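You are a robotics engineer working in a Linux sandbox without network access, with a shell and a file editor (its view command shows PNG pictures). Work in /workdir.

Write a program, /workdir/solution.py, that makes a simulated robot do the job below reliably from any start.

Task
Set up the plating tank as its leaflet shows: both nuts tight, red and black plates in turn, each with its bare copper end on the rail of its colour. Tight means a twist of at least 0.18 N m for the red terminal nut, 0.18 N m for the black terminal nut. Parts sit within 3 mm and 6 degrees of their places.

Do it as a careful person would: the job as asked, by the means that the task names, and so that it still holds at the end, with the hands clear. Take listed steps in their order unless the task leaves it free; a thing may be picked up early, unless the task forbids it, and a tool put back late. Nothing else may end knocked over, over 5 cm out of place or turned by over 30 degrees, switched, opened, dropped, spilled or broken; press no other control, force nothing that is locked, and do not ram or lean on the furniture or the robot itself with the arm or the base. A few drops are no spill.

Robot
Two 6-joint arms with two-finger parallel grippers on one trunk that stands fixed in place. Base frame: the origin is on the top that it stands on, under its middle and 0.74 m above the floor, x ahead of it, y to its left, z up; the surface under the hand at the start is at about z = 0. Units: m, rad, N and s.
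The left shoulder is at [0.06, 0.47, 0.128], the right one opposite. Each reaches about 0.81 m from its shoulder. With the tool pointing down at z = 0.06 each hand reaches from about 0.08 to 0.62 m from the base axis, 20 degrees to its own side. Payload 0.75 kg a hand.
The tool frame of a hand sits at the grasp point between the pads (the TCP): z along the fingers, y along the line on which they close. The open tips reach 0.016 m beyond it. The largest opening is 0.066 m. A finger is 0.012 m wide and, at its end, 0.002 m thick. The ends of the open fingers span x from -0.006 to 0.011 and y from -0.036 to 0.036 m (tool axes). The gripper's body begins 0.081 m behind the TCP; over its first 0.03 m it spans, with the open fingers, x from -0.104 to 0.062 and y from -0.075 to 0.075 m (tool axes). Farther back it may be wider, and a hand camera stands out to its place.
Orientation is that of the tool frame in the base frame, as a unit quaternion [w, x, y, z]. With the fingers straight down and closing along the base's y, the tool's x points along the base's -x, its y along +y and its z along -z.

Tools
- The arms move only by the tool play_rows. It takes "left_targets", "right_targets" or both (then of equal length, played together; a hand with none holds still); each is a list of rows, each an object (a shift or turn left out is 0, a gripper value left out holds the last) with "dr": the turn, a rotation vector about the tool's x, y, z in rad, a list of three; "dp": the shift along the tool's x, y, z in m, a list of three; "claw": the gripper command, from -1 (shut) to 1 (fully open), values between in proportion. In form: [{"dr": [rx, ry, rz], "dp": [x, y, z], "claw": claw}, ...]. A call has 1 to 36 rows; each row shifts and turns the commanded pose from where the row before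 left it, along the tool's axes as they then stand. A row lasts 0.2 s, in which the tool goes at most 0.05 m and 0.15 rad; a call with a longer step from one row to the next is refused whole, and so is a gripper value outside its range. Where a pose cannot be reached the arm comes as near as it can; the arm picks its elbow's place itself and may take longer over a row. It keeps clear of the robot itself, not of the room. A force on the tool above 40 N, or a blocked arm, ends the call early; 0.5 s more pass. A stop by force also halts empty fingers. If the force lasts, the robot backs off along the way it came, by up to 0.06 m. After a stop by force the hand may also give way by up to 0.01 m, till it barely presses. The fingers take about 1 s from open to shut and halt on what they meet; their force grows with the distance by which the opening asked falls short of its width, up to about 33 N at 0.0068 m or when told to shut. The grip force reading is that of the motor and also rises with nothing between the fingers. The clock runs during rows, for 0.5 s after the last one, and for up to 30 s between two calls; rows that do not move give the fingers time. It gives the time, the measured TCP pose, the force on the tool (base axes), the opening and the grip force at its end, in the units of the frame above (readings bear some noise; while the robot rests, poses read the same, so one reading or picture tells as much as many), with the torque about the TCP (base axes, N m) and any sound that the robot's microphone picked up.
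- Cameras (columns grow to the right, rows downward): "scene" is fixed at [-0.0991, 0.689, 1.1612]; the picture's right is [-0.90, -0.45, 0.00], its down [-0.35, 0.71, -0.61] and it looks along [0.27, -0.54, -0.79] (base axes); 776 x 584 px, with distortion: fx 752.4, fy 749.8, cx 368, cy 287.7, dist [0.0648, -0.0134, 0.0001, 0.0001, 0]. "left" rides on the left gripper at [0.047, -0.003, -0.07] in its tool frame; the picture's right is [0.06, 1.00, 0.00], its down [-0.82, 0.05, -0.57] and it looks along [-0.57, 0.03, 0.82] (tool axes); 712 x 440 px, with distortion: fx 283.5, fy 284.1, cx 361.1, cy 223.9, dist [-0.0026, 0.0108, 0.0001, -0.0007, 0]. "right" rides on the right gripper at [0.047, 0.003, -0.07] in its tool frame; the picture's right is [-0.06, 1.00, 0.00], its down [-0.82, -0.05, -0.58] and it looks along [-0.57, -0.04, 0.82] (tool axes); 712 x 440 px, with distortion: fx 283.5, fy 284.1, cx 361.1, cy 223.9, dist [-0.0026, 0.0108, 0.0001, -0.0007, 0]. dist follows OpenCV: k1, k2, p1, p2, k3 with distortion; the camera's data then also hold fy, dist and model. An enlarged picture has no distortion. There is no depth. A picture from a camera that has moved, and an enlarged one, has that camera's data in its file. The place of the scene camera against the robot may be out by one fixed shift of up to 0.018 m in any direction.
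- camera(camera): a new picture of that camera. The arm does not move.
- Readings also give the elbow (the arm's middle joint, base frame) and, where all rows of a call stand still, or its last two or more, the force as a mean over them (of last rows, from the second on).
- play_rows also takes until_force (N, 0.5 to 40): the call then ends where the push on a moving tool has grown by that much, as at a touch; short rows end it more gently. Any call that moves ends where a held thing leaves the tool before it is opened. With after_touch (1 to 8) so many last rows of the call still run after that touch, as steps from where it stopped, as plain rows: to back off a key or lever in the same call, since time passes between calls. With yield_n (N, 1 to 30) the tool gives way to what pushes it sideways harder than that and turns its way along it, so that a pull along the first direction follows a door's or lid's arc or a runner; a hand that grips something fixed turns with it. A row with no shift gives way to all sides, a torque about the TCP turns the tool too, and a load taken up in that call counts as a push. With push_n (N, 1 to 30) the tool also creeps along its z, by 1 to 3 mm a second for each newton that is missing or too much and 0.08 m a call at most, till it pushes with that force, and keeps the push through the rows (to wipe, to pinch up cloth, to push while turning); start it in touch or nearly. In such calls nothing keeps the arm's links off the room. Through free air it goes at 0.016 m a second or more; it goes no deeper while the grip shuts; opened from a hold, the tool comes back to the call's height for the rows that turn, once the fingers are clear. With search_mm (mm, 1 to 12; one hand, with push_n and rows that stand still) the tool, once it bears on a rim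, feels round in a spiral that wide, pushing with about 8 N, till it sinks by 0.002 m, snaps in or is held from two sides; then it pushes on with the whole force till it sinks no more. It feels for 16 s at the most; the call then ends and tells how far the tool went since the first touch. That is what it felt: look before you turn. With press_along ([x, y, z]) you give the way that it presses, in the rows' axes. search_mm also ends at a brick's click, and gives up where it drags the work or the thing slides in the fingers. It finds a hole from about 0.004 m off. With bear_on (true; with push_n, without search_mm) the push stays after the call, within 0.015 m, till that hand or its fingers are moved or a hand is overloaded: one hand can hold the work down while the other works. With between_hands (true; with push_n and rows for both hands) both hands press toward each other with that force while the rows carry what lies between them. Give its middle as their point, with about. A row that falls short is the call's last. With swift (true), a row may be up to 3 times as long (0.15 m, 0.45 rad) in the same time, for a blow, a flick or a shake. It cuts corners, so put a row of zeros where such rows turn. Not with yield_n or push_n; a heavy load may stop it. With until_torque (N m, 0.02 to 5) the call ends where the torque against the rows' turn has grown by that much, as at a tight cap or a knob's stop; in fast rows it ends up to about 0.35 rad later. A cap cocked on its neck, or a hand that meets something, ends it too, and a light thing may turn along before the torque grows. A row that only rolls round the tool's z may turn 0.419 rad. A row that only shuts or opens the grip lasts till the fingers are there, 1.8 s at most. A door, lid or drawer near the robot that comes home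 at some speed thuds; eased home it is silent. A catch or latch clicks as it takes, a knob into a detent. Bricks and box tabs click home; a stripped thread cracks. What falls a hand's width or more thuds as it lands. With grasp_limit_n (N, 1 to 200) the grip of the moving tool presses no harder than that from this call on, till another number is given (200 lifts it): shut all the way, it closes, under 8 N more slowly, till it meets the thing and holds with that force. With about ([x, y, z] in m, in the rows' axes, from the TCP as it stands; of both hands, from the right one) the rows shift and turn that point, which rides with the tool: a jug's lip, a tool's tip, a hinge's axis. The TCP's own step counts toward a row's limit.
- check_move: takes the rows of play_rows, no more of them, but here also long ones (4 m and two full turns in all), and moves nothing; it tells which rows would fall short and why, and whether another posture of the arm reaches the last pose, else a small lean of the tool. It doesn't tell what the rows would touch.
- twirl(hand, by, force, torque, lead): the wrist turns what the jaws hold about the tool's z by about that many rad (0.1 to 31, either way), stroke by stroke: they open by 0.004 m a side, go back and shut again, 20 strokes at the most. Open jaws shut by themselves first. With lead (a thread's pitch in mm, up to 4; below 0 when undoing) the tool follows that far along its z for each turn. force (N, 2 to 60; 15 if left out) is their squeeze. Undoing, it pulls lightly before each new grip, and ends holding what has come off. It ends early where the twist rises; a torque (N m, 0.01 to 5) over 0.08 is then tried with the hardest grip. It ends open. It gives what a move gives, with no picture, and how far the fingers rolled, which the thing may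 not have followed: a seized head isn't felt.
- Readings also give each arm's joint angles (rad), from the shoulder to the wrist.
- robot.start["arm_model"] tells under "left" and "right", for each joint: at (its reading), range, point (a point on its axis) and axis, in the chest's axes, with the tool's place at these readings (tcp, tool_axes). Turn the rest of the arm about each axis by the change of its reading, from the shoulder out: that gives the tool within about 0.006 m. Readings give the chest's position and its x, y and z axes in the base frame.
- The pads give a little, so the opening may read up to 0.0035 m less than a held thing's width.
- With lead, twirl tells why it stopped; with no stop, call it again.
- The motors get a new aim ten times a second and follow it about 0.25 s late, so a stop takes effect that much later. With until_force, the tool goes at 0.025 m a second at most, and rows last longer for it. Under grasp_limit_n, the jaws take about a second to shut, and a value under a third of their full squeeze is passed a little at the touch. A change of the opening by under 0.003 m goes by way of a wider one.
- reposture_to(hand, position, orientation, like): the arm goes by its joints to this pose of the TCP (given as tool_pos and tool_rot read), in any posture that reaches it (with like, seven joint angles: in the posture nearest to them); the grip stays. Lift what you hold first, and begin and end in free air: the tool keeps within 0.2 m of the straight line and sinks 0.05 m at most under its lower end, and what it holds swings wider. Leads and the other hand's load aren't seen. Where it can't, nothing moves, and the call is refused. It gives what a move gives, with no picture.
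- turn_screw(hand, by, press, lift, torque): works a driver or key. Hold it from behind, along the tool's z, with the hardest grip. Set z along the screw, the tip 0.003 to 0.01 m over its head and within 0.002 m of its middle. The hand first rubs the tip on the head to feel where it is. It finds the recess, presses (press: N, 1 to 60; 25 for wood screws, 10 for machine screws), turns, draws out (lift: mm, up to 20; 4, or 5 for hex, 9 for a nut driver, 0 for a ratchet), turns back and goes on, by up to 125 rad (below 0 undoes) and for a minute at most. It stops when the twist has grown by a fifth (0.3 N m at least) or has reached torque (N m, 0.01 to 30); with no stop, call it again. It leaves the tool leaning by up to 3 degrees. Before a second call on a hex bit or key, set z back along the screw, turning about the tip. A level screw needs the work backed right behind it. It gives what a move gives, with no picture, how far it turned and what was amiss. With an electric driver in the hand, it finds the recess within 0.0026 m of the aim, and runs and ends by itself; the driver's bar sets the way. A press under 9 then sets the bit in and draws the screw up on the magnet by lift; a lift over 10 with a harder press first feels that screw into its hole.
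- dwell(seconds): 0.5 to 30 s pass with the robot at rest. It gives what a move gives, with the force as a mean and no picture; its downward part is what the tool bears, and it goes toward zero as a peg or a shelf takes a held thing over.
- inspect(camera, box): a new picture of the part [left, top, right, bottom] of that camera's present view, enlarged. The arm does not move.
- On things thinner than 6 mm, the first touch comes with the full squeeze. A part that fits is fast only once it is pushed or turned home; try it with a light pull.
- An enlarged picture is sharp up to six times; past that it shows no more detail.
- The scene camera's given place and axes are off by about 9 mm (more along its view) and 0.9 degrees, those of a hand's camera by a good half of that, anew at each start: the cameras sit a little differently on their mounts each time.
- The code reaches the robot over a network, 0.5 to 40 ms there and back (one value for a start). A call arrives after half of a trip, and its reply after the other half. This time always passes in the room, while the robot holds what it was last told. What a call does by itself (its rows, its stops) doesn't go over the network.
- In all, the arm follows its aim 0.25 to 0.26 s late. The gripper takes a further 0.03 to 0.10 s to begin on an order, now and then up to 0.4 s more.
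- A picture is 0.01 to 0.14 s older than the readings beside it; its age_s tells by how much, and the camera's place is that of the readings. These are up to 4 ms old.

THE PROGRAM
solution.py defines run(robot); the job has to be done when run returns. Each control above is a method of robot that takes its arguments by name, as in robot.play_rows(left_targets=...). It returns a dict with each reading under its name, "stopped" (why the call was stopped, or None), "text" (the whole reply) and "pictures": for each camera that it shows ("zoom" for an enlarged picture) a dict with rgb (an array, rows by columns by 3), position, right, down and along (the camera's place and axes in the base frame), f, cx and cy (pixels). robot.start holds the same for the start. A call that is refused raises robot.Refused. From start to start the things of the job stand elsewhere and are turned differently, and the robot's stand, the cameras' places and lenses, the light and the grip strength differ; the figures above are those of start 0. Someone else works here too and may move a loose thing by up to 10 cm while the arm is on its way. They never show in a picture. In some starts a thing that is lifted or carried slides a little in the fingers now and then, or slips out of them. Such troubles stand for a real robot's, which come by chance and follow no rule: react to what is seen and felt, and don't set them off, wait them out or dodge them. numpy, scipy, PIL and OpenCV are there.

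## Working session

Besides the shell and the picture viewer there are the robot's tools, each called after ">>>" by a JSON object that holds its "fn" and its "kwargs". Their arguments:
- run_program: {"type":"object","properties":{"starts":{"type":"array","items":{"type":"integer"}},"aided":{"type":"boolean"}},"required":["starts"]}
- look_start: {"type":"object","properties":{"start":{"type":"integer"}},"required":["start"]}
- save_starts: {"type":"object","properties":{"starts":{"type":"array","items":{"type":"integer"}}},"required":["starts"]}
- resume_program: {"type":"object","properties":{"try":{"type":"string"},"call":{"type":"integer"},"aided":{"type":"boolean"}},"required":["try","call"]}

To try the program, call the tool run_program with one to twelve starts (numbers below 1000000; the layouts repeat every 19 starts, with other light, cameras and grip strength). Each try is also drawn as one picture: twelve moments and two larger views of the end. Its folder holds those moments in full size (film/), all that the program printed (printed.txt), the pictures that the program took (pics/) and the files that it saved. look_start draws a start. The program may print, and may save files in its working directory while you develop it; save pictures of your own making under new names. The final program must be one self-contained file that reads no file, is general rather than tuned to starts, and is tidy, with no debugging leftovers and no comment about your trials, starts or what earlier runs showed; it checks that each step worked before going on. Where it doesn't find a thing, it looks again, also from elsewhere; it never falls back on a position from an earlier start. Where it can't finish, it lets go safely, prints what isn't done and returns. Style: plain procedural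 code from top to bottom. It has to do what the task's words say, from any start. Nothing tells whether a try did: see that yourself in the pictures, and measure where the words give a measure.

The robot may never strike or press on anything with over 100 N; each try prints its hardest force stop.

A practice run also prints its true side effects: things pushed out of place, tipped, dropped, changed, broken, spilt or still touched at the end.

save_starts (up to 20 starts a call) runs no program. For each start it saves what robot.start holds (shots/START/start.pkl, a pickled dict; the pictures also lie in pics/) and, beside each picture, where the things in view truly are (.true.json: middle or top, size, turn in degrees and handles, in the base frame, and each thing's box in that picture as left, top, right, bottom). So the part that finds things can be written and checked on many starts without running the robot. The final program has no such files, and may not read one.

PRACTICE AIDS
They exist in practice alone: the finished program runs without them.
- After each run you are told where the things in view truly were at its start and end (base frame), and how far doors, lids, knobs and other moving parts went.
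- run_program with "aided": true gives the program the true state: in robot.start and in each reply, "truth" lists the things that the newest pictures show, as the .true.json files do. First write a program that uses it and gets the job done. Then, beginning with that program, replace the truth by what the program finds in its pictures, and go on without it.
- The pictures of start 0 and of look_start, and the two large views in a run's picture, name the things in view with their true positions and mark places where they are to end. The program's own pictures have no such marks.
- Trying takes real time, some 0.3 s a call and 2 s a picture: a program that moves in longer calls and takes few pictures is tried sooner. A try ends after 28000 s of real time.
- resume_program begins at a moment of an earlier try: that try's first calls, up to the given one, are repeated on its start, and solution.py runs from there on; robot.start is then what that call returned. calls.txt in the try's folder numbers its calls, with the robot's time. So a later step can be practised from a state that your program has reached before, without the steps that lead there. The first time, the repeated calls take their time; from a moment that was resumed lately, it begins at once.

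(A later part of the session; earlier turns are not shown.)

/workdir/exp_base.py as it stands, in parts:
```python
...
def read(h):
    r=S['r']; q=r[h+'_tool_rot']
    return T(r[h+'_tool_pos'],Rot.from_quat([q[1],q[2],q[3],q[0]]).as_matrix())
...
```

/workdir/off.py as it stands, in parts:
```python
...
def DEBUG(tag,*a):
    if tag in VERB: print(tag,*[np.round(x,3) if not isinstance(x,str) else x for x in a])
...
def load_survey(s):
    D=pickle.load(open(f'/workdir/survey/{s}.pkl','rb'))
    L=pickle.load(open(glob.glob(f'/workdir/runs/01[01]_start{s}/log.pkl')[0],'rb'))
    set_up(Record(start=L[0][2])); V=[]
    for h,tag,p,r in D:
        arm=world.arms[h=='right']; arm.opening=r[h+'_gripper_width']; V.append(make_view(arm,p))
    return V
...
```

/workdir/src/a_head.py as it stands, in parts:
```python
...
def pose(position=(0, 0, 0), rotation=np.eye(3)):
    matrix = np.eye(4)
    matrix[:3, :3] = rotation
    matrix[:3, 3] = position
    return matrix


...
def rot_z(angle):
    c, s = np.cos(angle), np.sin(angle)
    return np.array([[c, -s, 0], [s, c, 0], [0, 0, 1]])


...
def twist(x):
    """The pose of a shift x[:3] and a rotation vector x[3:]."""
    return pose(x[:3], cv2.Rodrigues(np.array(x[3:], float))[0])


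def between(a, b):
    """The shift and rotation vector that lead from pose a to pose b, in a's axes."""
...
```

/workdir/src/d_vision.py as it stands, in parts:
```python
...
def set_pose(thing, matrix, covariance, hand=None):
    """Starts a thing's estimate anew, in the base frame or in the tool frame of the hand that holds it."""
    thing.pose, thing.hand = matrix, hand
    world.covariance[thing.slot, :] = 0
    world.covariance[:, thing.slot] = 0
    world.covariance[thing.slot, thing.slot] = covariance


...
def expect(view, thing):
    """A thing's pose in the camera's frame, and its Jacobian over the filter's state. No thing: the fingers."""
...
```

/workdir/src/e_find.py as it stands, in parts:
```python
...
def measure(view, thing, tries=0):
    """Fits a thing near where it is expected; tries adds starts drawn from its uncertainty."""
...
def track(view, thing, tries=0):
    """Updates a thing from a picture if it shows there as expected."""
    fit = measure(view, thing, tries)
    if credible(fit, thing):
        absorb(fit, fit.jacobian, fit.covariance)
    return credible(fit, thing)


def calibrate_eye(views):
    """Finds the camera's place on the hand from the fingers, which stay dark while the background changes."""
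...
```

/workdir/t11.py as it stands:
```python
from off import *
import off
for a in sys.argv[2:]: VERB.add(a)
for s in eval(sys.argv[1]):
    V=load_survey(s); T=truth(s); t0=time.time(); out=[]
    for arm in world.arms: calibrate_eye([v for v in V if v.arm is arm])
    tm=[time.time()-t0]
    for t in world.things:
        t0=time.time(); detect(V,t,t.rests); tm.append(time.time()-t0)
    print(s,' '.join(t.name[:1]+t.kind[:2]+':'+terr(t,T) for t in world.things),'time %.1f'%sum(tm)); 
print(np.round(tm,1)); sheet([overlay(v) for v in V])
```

View /workdir/v/a.png

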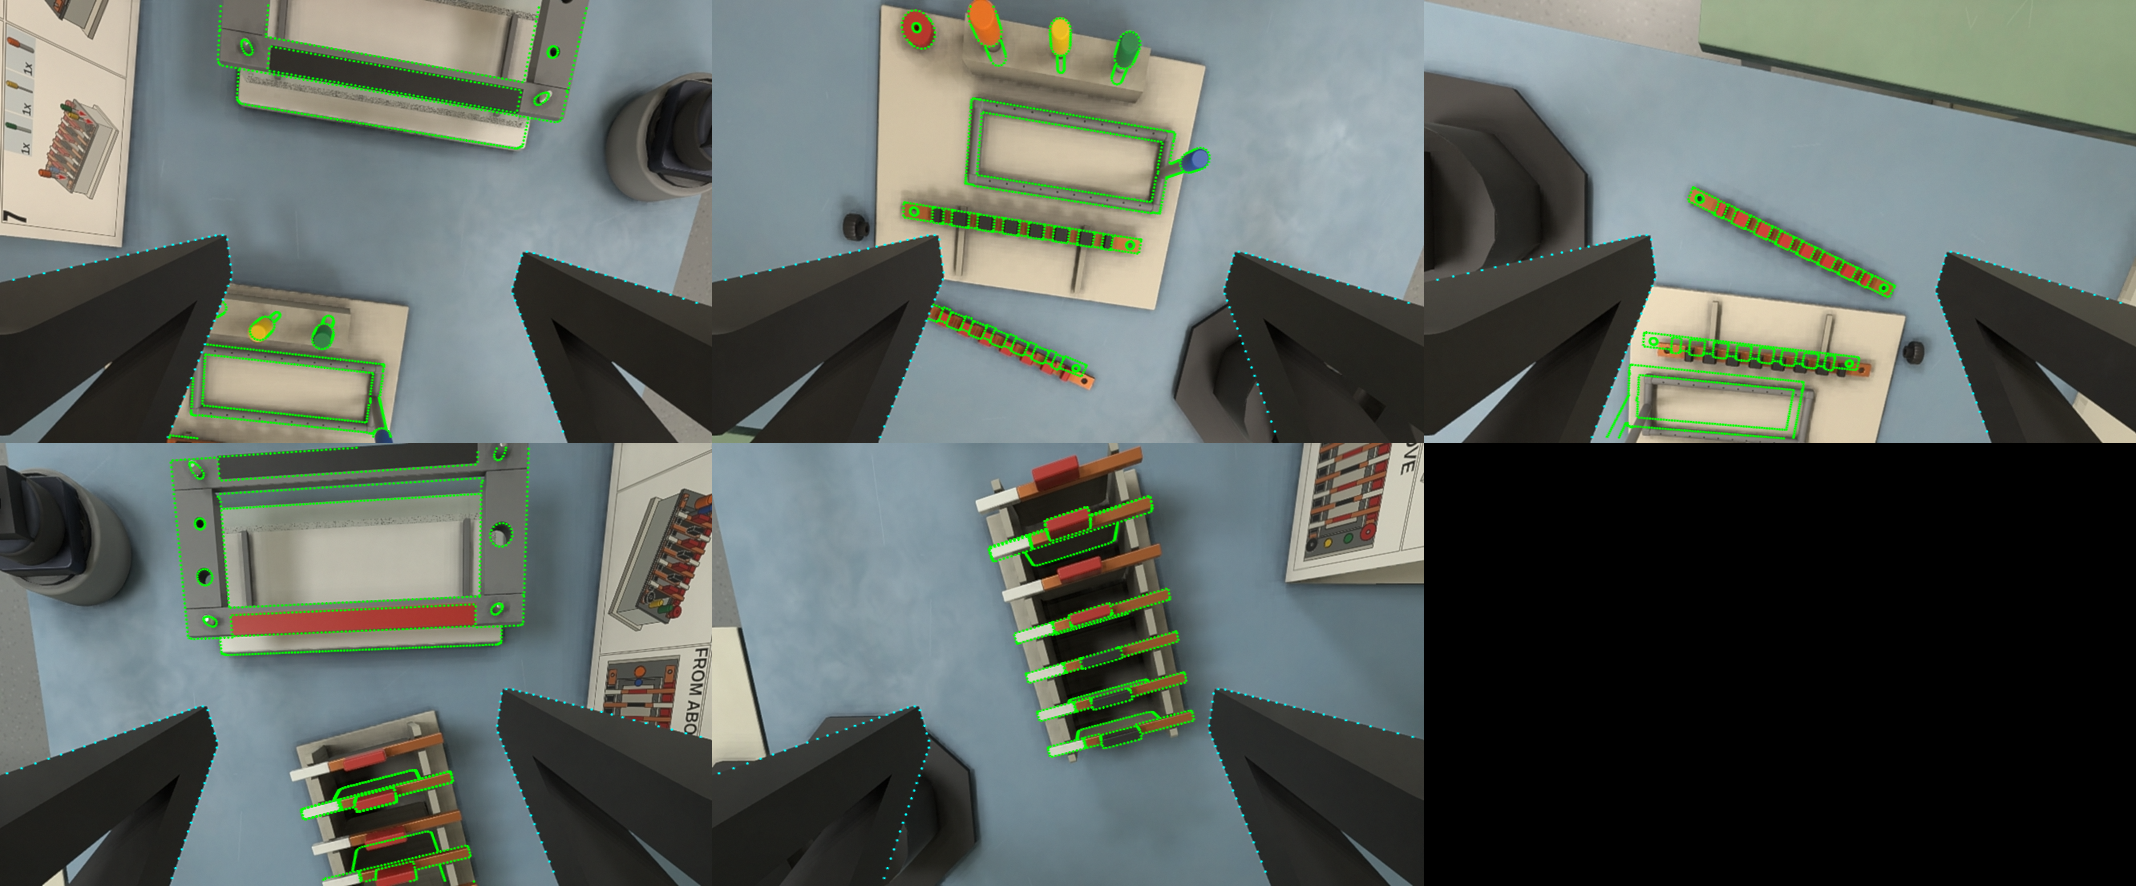

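```bash
cd /workdir; export OMP_NUM_THREADS=1 OPENBLAS_NUM_THREADS=1
python - <<'E'
s=open('src/e_find.py').read()
s=s.replace("""    fit = measure(view, thing, tries)
    if credible""","""    fit = measure(view, thing, tries)
    DEBUG('track', thing.name, view.arm.name, fit.quality, fit.seen, getattr(fit,'surprise',0), getattr(fit,'delta',np.zeros(6))*1000, np.sqrt(np.diag(fit.covariance))*1000)
    if credible""")
open('src/e_find.py','w').write(s)
E
python t11.py "[6]" found track | grep -v " 0.0 0.0 0 " | cut -c1-220; python t11.py "[6]" cand | grep "black nut"
python - <<'E'
from off import *
V=load_survey(6); print([between(a.given_eye,pose([.047,-.003*a.side,-.07]))[:3] for a in world.arms])
for arm in world.arms: calibrate_eye([v for v in V if v.arm is arm]); print(between(arm.given_eye,arm.eye)*1000)
t=world.tank; set_pose(t,pose([.3,0,.1],rot_z(.4)),np.eye(6)); v=V[0]; M,J,S=expect(v,t); a=v.arm
for k in range(18):
    o,b,e=a.offset,a.base,a.eye; x=np.zeros(18); x[k]=1e-5
    a.offset=o+x[:6]; a.base=b@pose(a.shoulder)@twist(x[6:12])@pose(-a.shoulder); a.eye=e@twist(x[12:]); print(abs(between(M,expect(v,t)[0])/1e-5-J[:,k]).max().round(4),end=' '); a.offset,a.base,a.eye=o,b,e
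E
```

```text
found tank 0.765 0.779 1.647
track tank left 0.844 1.148 12.737 [  9.611  -8.194  -7.017  13.822  25.42  -73.168] [27.603 20.662 19.165 48.452 48.084 59.871]
found red plate 1 0.928 0.931 0.36
track red plate 1 right 0.834 0.325 15.182 [ 13.276  -9.792  -2.814 -14.278   0.86   -6.533] [4.158 2.604 1.624 5.617 5.808 4.126]
found red plate 2 0.928 0.931 0.36
track red plate 2 right 1.0 0.195 0.964 [0.583 0.154 0.343 0.34  0.52  0.221] [0.619 0.766 1.241 3.922 5.513 3.722]
found red plate 3 0.928 0.931 0.36
track red plate 3 right 1.0 0.195 0.97 [0.365 0.099 0.237 0.085 1.372 0.036] [0.383 0.487 1.117 3.833 5.534 3.681]
found red plate 4 0.87 0.873 0.312
track red plate 4 right 0.937 0.287 1.513 [-0.366 -0.174 -0.015 -2.584 -1.573 -0.201] [ 0.406  0.382  1.008  4.036 13.227  3.03 ]
found black plate 1 0.971 0.973 0.348
found black plate 2 0.919 0.922 0.329
track black plate 2 right 1.0 0.003 0.372 [-0.2   -0.033  0.01  -0.412  6.592 -0.201] [ 0.39   0.353  1.023 10.755 14.146  2.74 ]
found black plate 3 0.97 0.973 0.35
found sparger 0.705 0.885 0.888
track sparger left 0.814 0.931 5.533 [-4.485  0.283 -0.336 -6.611  6.279  1.857] [2.362 2.001 1.504 9.084 6.079 3.18 ]
track sparger left 0.819 0.728 55.202 [ 15.432  -7.932   1.923 -15.353 -22.849  22.522] [3.053 2.073 1.041 6.111 8.046 4.436]
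found red rail 0.872 0.874 0.709
track red rail left 0.446 0.265 19.891 [ 11.951   6.273   1.342  17.231 -20.073  -4.52 ] [ 2.776  2.36   1.013 20.79  13.784  4.85 ]
found black rail 0.984 1.0 0.814
track black rail left 0.166 0.006 0.08 [ 0.002  0.08   0.118  0.687 -0.851  0.09 ] [ 0.414  0.479  0.95  17.612  9.873  1.886]
track black rail left 0.899 0.829 47.048 [ 13.377  -6.842   2.323 -12.186 -15.308  17.017] [ 2.891  1.958  0.884 18.253 12.051  4.594]
found heater 0.991 1.0 0.102
track heater left 0.0 0.0 0.015 [ 0.058  0.037  0.058  0.131 -0.566  0.728] [  0.73    0.835   1.234  10.014   9.279 127.028]
found probe 0.976 1.0 0.105
track probe left 1.0 0.105 4.176 [ -0.004  -1.131   2.049  -1.375  -2.587 -20.871] [  0.604   1.427   1.349  17.671   6.889 135.585]
found thermometer 0.987 1.0 0.102
track thermometer left 0.681 0.069 1.04 [-0.329  1.584  0.42  15.379  4.257  7.304] [  0.715   1.771   1.181  22.032   9.032 100.838]
found red nut 0.997 1.0 0.098
6 tta:-7,2,0 rpl:-7,2,-1 rpl:-7,3,0 rpl:-7,2,0 rpl:-7,3,0 bpl:-8,2,0 bpl:-7,3,0 bpl:-7,1,0 ssp:-3,5,6 rra:5,-1,8 bra:-6,5,7 hpr:-7,4,0 ppr:-8,4,1 tpr:-7,4,0 rnu:-6,3,-7 bnu:MISSING time 14.0
[0.1 0.6 0.4 0.2 0.2 0.2 1.3 1.3 1.3 2.8 0.3 3.5 0.2 0.1 0.2 0.4 0.9]
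cand black nut 0.819 0.46 0.039 0.188 [ 0.299 -0.165  0.006]
cand black nut 0.818 0.356 0.029 0.077 [ 0.301 -0.175  0.003]
cand black nut 0.817 0.421 0.036 1.525 [ 0.283 -0.174  0.003]
cand black nut 0.808 0.381 0.032 0.118 [ 0.225 -0.183  0.006]
cand black nut 0.803 0.302 0.026 0.131 [ 0.229 -0.186  0.003]
cand black nut 0.802 0.47 0.04 0.005 [ 0.295 -0.167  0.006]
cand black nut 0.798 0.463 0.042 0.135 [ 0.308 -0.242  0.003]
cand black nut 0.794 0.45 0.036 0.045 [ 0.31  -0.169  0.006]
cand black nut 0.788 0.429 0.027 0.043 [ 0.306 -0.21   0.003]
cand black nut 0.785 0.287 0.019 0.146 [ 0.284 -0.252  0.006]
cand black nut 0.783 0.59 0.029 0.085 [ 0.242 -0.301  0.003]
cand black nut 0.783 0.543 0.039 0.051 [ 0.229 -0.223  0.003]
cand black nut 0.782 0.658 0.032 0.021 [ 0.248 -0.309  0.006]
cand black nut 0.777 0.389 0.026 0.174 [ 0.281 -0.262  0.006]
[array([-0.0006, -0.0001, -0.0001]), array([ 0.0007, -0.0007, -0.0004])]
[-3.2592  3.3282 -2.0366  5.7438  2.4061  3.2271]
[ 2.3619 -0.1825 -2.6516 -0.0088  0.2651  0.3865]
0.0 0.0 0.0 0.0 0.0 0.0 0.0 0.0 0.0 0.0 0.0 0.0 0.0 0.0 0.0 0.0 0.0 0.0 
```

```bash
cd /workdir; ls; ls src runs; wc -l src/*.py; cat src/a_head.py src/b_shapes.py src/c_kin.py
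```

```text
ba.py
dev.py
e1.py
e2.py
e3.py
e4.py
e5.py
e6.py
exp_base.py
exp_kin.py
fin.py
kin0.py
kin_test.py
mod0.py
mont.py
off.py
pics
plot.py
pm.py
runs
shots
solution.py
src
start0
survey
t1.py
t10.py
t11.py
t2.py
t3.py
t4.py
t5.py
t6.py
t7.py
t8.py
t9.py
v
vis0.py
runs:
002_start1
003_start10
004_start5
005_start5
006_start5
007_start11
008_start11
008_start30
009_start11
009_start5
010_start0
010_start1
010_start2
010_start3
010_start4
010_start5
010_start6
010_start7
010_start8
010_start9
011_start10
011_start11
011_start12
011_start13
011_start14
011_start15
011_start16
011_start17
011_start18

src:
a_head.py
b_shapes.py
c_kin.py
d_vision.py
e_find.py
g_setup.py
   89 src/a_head.py
  143 src/b_shapes.py
   57 src/c_kin.py
  223 src/d_vision.py
  128 src/e_find.py
   57 src/g_setup.py
  697 total
"""Sets up the plating tank as its leaflet shows.

The parts are found with the two hand cameras by fitting solid models to the edges in the pictures. One Kalman
filter holds the parts' poses together with the errors of the arms and the camera mounts, so every look also
calibrates the robot. Each part is then picked, looked at in the fingers, lowered into its place and checked.
"""
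from types import SimpleNamespace as Record

import cv2
import numpy as np
from numpy.linalg import inv, norm
from scipy.spatial import ConvexHull

MM = 0.001
DEG = np.pi / 180
UP = np.array([0.0, 0.0, 1.0])

world = Record()


class Trouble(Exception):
    """A step did not go as planned."""


# ---------------------------------------------------------------- geometry

def pose(position=(0, 0, 0), rotation=np.eye(3)):
    matrix = np.eye(4)
    matrix[:3, :3] = rotation
    matrix[:3, 3] = position
    return matrix


def rot_x(angle):
    c, s = np.cos(angle), np.sin(angle)
    return np.array([[1, 0, 0], [0, c, -s], [0, s, c]])


def rot_y(angle):
    c, s = np.cos(angle), np.sin(angle)
    return np.array([[c, 0, s], [0, 1, 0], [-s, 0, c]])


def rot_z(angle):
    c, s = np.cos(angle), np.sin(angle)
    return np.array([[c, -s, 0], [s, c, 0], [0, 0, 1]])


def skew(v):
    return np.array([[0, -v[2], v[1]], [v[2], 0, -v[0]], [-v[1], v[0], 0]])


def twist(x):
    """The pose of a shift x[:3] and a rotation vector x[3:]."""
    return pose(x[:3], cv2.Rodrigues(np.array(x[3:], float))[0])


def between(a, b):
    """The shift and rotation vector that lead from pose a to pose b, in a's axes."""
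    step = inv(a) @ b
    r = step[:3, :3]
    axis = np.array([r[2, 1] - r[1, 2], r[0, 2] - r[2, 0], r[1, 0] - r[0, 1]]) / 2
    angle = np.arctan2(norm(axis), (np.trace(r) - 1) / 2)
    return np.r_[step[:3, 3], axis / np.sinc(angle / np.pi) if angle < 3 else cv2.Rodrigues(r)[0][:, 0]]


def adjoint(matrix):
    """Carries a small shift and turn from a pose's own axes into its parent's."""
    r = matrix[:3, :3]
    return np.block([[r, skew(matrix[:3, 3]) @ r], [np.zeros((3, 3)), r]])


def apply(matrix, points):
    return np.asarray(points) @ matrix[:3, :3].T + matrix[:3, 3]


def raised(matrix, height):
    return pose(UP * height) @ matrix


def tilt_of(matrix):
    return np.arccos(np.clip(matrix[2, 2], -1, 1))


def spread(shift_mm, turn_deg):
    """The covariance of a pose from its standard deviations."""
    return np.diag(np.r_[np.ones(3) * shift_mm * MM, np.ones(3) * turn_deg * DEG] ** 2)


# ---------------------------------------------------------------- shapes (mm)

# Mean and width of log(red / green), log(green / blue) and log brightness of each surface.
TONES = {
    'red': (1.15, 0.1, 5.0, 0.3, 0.25, 0.6),
    'copper': (0.65, 0.75, 5.0, 0.22, 0.3, 0.6),
    'orange': (0.7, 1.1, 5.3, 0.22, 0.4, 0.5),
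    'yellow': (0.2, 1.6, 5.2, 0.2, 0.5, 0.5),
    'green': (-1.0, 0.6, 4.7, 0.4, 0.3, 0.6),
    'blue': (-0.6, -0.6, 4.9, 0.35, 0.3, 0.6),
    'black': (0, 0, 3.8, 0.25, 0.25, 0.6),
    'grey': (0, 0, 4.6, 0.12, 0.12, 0.5),
    'white': (0.03, 0.08, 5.3, 0.12, 0.15, 0.4),
    'steel': (0, 0, 4.8, 0.2, 0.2, 1.2),
    'hole': (0, 0, 4.5, 9, 9, 9),
    'blind': (0, 0, 4.5, 9, 9, 9),
}
COLOUR = {name: index for index, name in enumerate(TONES)}
TONE_TABLE = np.array(list(TONES.values()), 'f4')


def box(x0, x1, y0, y1, z0, z1):
    return [(x, y, z) for x in (x0, x1) for y in (y0, y1) for z in (z0, z1)]


def ring(radius, z, count, x=0, y=0):
    return [(x + radius * np.cos(a), y + radius * np.sin(a), z) for a in np.arange(count) * 2 * np.pi / count]


def lathe(x, y, profile, count=20):
    return [point for radius, z in profile for point in ring(radius, z, count, x, y)]


def hole(x, y, radius, z):
    return 'hole', lathe(x, y, [(radius, z - 0.05), (radius, z + 0.05)])


def make_shape(solids, marks=(), step=3):
    """A model of convex solids, each (colour, corners), with points along their edges.

    The marks, each (colour, points, wanted), say where a picture should and should not show a colour.
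    """
    shape, rows = Record(solids=[]), []
    for index, (colour, corners) in enumerate(solids):
        corners = np.array(corners, float) * MM
        hull = ConvexHull(corners)
        normals = hull.equations[:, :3]
        shape.solids.append(Record(colour=COLOUR[colour], corners=corners,
                                   planes=np.unique(hull.equations.round(6), axis=0)))
        for face, triangle in enumerate(hull.simplices):
            for corner, other in enumerate(hull.neighbors[face]):
                a, b = corners[np.delete(triangle, corner)]
                length = norm(b - a)
                if other > face and normals[face] @ normals[other] < 0.99999 and length > 0.4 * MM:
                    count = max(1, round(length / MM / step))
                    rows += [[*(a + (b - a) * (k + 0.5) / count), *(b - a) / length, *normals[face], *normals[other],
                              length / count, index, COLOUR[colour]] for k in range(count)]
    rows = np.array(rows)
    shape.points, shape.along, shape.side_a, shape.side_b = np.split(rows[:, :12], 4, axis=1)
    shape.length, shape.solid, shape.colour = rows[:, 12], rows[:, 13].astype(int), rows[:, 14].astype(int)
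    shape.corners = np.vstack([solid.corners for solid in shape.solids])
    shape.marks = [(COLOUR[colour], np.array(points, 'f4') * MM, wanted) for colour, points, wanted in marks]
    return shape


def tank_shape():
    """Origin: the middle of the rim's top; +x: the end with two holes and the studs; +y: the red side."""
    solids = [hole(-107, 0, 7.7, 0), hole(107, 18, 5.7, 0), hole(107, -18, 3.7, 0),
              ('white', box(-130, 130, -62, 62, -95.5, -81.5))]
    for s, colour in ((1, 'red'), (-1, 'black')):
        solids += [('grey', box(-124, 124, s * 40, s * 60, -7, 0)), ('grey', box(s * 96, s * 124, -40, 40, -15.6, 0)),
                   (colour, box(-90, 90, s * 45.3, s * 60.3, -0.05, 0.1))]
        solids += [('steel', lathe(x, s * 50, [(3, 0), (3, 7.2), (1.75, 12.4)], 12)) for x in (-104, 104)]
    xs = (0, -84, -56, -28, 28, 56, 84)
    marks = [('red', [(x, 53, 0) for x in xs], True), ('black', [(x, -53, 0) for x in xs], True),
             ('red', [(-97, 56, 0), (97, 56, 0)], False), ('red', [(x, y, 0) for x in xs[1::2] for y in (40, 66)], False)]
    return make_shape(solids, marks)


def sparger_shape():
    """Origin: the middle of the pipe ring's underside; the riser stands at -x."""
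    solids = [('grey', lathe(-89, 0, [(4.85, 8), (4.85, 95.5)], 16)),
              ('blue', lathe(-89, 0, [(7, 95.5), (7, 120), (5.3, 122)]))]
    for s in (1, -1):
        solids += [('grey', [(z, x, y) for x, y, z in lathe(s * 32, 5, [(5, -93), (5, 93)], 16)]),
                   ('grey', [(x, z, y) for x, y, z in lathe(s * 89, 5, [(5, -36), (5, 36)], 16)])]
    xs = (-70, -35, 0, 35, 70)
    marks = [('blue', [(-89, 0, 117), (-89, 0, 102)], True),
             ('grey', [(x, y, 5) for x in xs for y in (-32, 32)] + [(89, -15, 5), (89, 15, 5)], True),
             ('grey', [(x, y, 5) for x in xs[1:] for y in (-46, -18, 18, 46)], False)]
    return make_shape(solids, marks)


def rail_shape(colour):
    """Origin: the middle of the underside; x along the rail."""
    solids = [('copper', box(-113.8, 113.8, -6.75, 6.75, 0, 5)), hole(-104, 0, 3.75, 5), hole(104, 0, 3.75, 5)]
    for s in (1, -1):
        for x in (0, 24, 48, 72):
            profile = [(x + 4.6, 5), (x + 4.6, 10), (x + 6.75, 13)]
            profile += [(x + 19.4, 5), (x + 19.4, 10), (x + 17.25, 13)] if x < 72 else [(85.9, 5), (84.6, 13)]
            solids.append((colour, [(s * x, y, z) for x, z in profile for y in (-6.8, 6.8)]))
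    marks = [(colour, [(x, 0, 10) for x in (12, -12, 36, -36, 60, -60, 81, -81)], True),
             ('copper', [(x, 0, 4) for x in (0, 24, -24, 48, -48, 72, -72)], True),
             ('copper', [(x, 0, 4) for x in (-110.5, -95, 95, 110.5)], True),
             ('copper', [(-120, 0, 4), (120, 0, 4)], False)]
    return make_shape(solids, marks)


def nut_shape(colour):
    """Origin: the middle of the boss's underside."""
    solids = [(colour, lathe(0, 0, [(11.8, 6), (12.8, 7), (12.8, 15.8), (11.8, 16.8)], 24)),
              (colour, lathe(0, 0, [(6.8, 0), (6.8, 6)])), hole(0, 0, 3.3, 16.8), hole(0, 0, 3.3, 0)]
    return make_shape(solids, [(colour, [(6, 0, 12)] + ring(9.5, 11.5, 6), True), (colour, ring(19, 11.5, 8), False)])


def plate_shape(colour):
    """Origin: the middle of the bar's underside; +x: the bare copper end."""
    tab = box(-15.8, 15.8, -3.05, 3.05, 7.1, 26.5) + box(-14.9, 14.9, -3.95, 3.95, 7.1, 26.5)
    solids = [('copper', box(-30.5, 62, -3.85, 3.85, 0, 7.1)), ('white', box(-62, -30.5, -3.85, 3.85, 0, 7.1)),
              (colour, tab + box(-14, 14, -2.15, 2.15, 7.1, 27.4)),
              ('steel', box(-38, 38, -1.1, 1.1, -63, 0) + box(-34, 34, -1.1, 1.1, -69, 0))]
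    marks = [(colour, [(x, 0, 22) for x in (0, -12, 12)], True), ('copper', [(x, 0, 4) for x in (28, 43, 58)], True),
             ('white', [(x, 0, 4) for x in (-36, -47, -58)], True), ('copper', [(68, 0, 4), (-36, 0, 4)], False)]
    return make_shape(solids, marks)


def probe_shape(colour, cap, stem):
    """Origin: the tip."""
    solids = [(colour, lathe(0, 0, [(cap, 60), (cap, 87.7), (cap - 1.5, 90)])),
              ('steel', lathe(0, 0, [(stem - 1.35, 0), (stem, 2), (stem, 60)], 16))]
    marks = [(colour, [(0, 0, 86), (0, 0, 65)] + ring(cap - 3, 76, 4), True), (colour, ring(cap + 9, 76, 6), False)]
    return make_shape(solids, marks)


def finger_solids(opening):
    """The fingers in the tool frame at an opening in mm, each as its wedge and the bulge behind it."""
    wedge = box(-1.6, 8.4, 0, 1.75, 15.9, 15.9) + box(-18.8, 17.8, 4.8, 22.5, -31.6, -31.6)
    bulge = [(x, y, z) for x, z in ((17, -29.5), (24, -37), (28, -48), (24, -57), (-20, -30), (-32, -52), (-25, -77),
                                    (15, -77)) for y in (3, 24)]
    return [(colour, [(x, s * (y + opening / 2), z) for x, y, z in part])
            for s in (1, -1) for colour, part in (('black', wedge), ('blind', bulge))]


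# ---------------------------------------------------------------- arm kinematics

LOWEST = np.array([-2.0, -1.2, 0.30, -2.2, 0.25, -3.0])
HIGHEST = np.array([2.0, 1.2, 2.9, 2.2, 2.15, 3.0])
UPPER_ARM = np.array([0.0595, 0, 0.3])
FOREARM = 0.3
HAND = 0.1998


def chain(arm, q):
    """The nominal tool pose at joint angles q, and its motion (shift at the origin, turn) for each joint."""
    s = -arm.side
    waist = rot_z(s * q[0])
    upper = waist @ rot_y(q[1])
    elbow = arm.shoulder + upper @ UPPER_ARM
    fore = upper @ rot_y(q[2]) @ rot_z(s * q[3])
    wrist = elbow + fore[:, 2] * FOREARM
    hand = fore @ rot_y(q[4]) @ rot_z(s * q[5])
    axes = np.array([s * UP, waist[:, 1], waist[:, 1], s * fore[:, 2], fore[:, 1], s * hand[:, 2]])
    points = np.array([arm.shoulder, arm.shoulder, elbow, wrist, wrist, wrist])
    return pose(wrist + hand[:, 2] * HAND, hand), np.c_[np.cross(points, axes), axes].T


def nominal_joints(arm, tool):
    """The joint angles of a nominal tool pose, or None beyond the arm's length."""
    s = -arm.side
    wrist = tool[:3, 3] - HAND * tool[:3, 2] - arm.shoulder
    upper, crook = norm(UPPER_ARM), np.arctan2(UPPER_ARM[0], UPPER_ARM[2])
    cosine = (wrist @ wrist - upper ** 2 - FOREARM ** 2) / (2 * upper * FOREARM)
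    if abs(cosine) > 1:
        return None
    waist, bend = np.arctan2(wrist[1], wrist[0]), np.arccos(cosine)
    pitch = np.arctan2(norm(wrist[:2]), wrist[2]) - np.arctan2(FOREARM * np.sin(bend), upper + FOREARM * cosine)
    w = (rot_z(waist) @ rot_y(pitch + bend)).T @ tool[:3, :3]
    return np.array([s * waist, pitch - crook, bend + crook, s * np.arctan2(w[1, 2], w[0, 2]),
                     np.arccos(np.clip(w[2, 2], -1, 1)), s * np.arctan2(w[2, 1], -w[2, 0])])


def tool_pose(arm, q=None):
    """Where the tool truly is at the joint readings q (by default the present ones)."""
    return arm.base @ chain(arm, (arm.q if q is None else q) + arm.offset)[0]


def joints(arm, tool, margin=0.0):
    """The joint readings at which the tool truly has this pose, or None if it is out of reach."""
    q = nominal_joints(arm, inv(arm.base) @ tool)
    if q is None:
        return None
    q = q - arm.offset
    return q if (q > LOWEST + margin).all() and (q < HIGHEST - margin).all() else None


def pointing(yaw, lean=0.0):
    """Fingers down, with the camera on the side of the yaw and the tips leaning toward that side."""
    return rot_z(yaw) @ rot_y(-lean) @ np.diag([1.0, -1.0, -1.0])
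```

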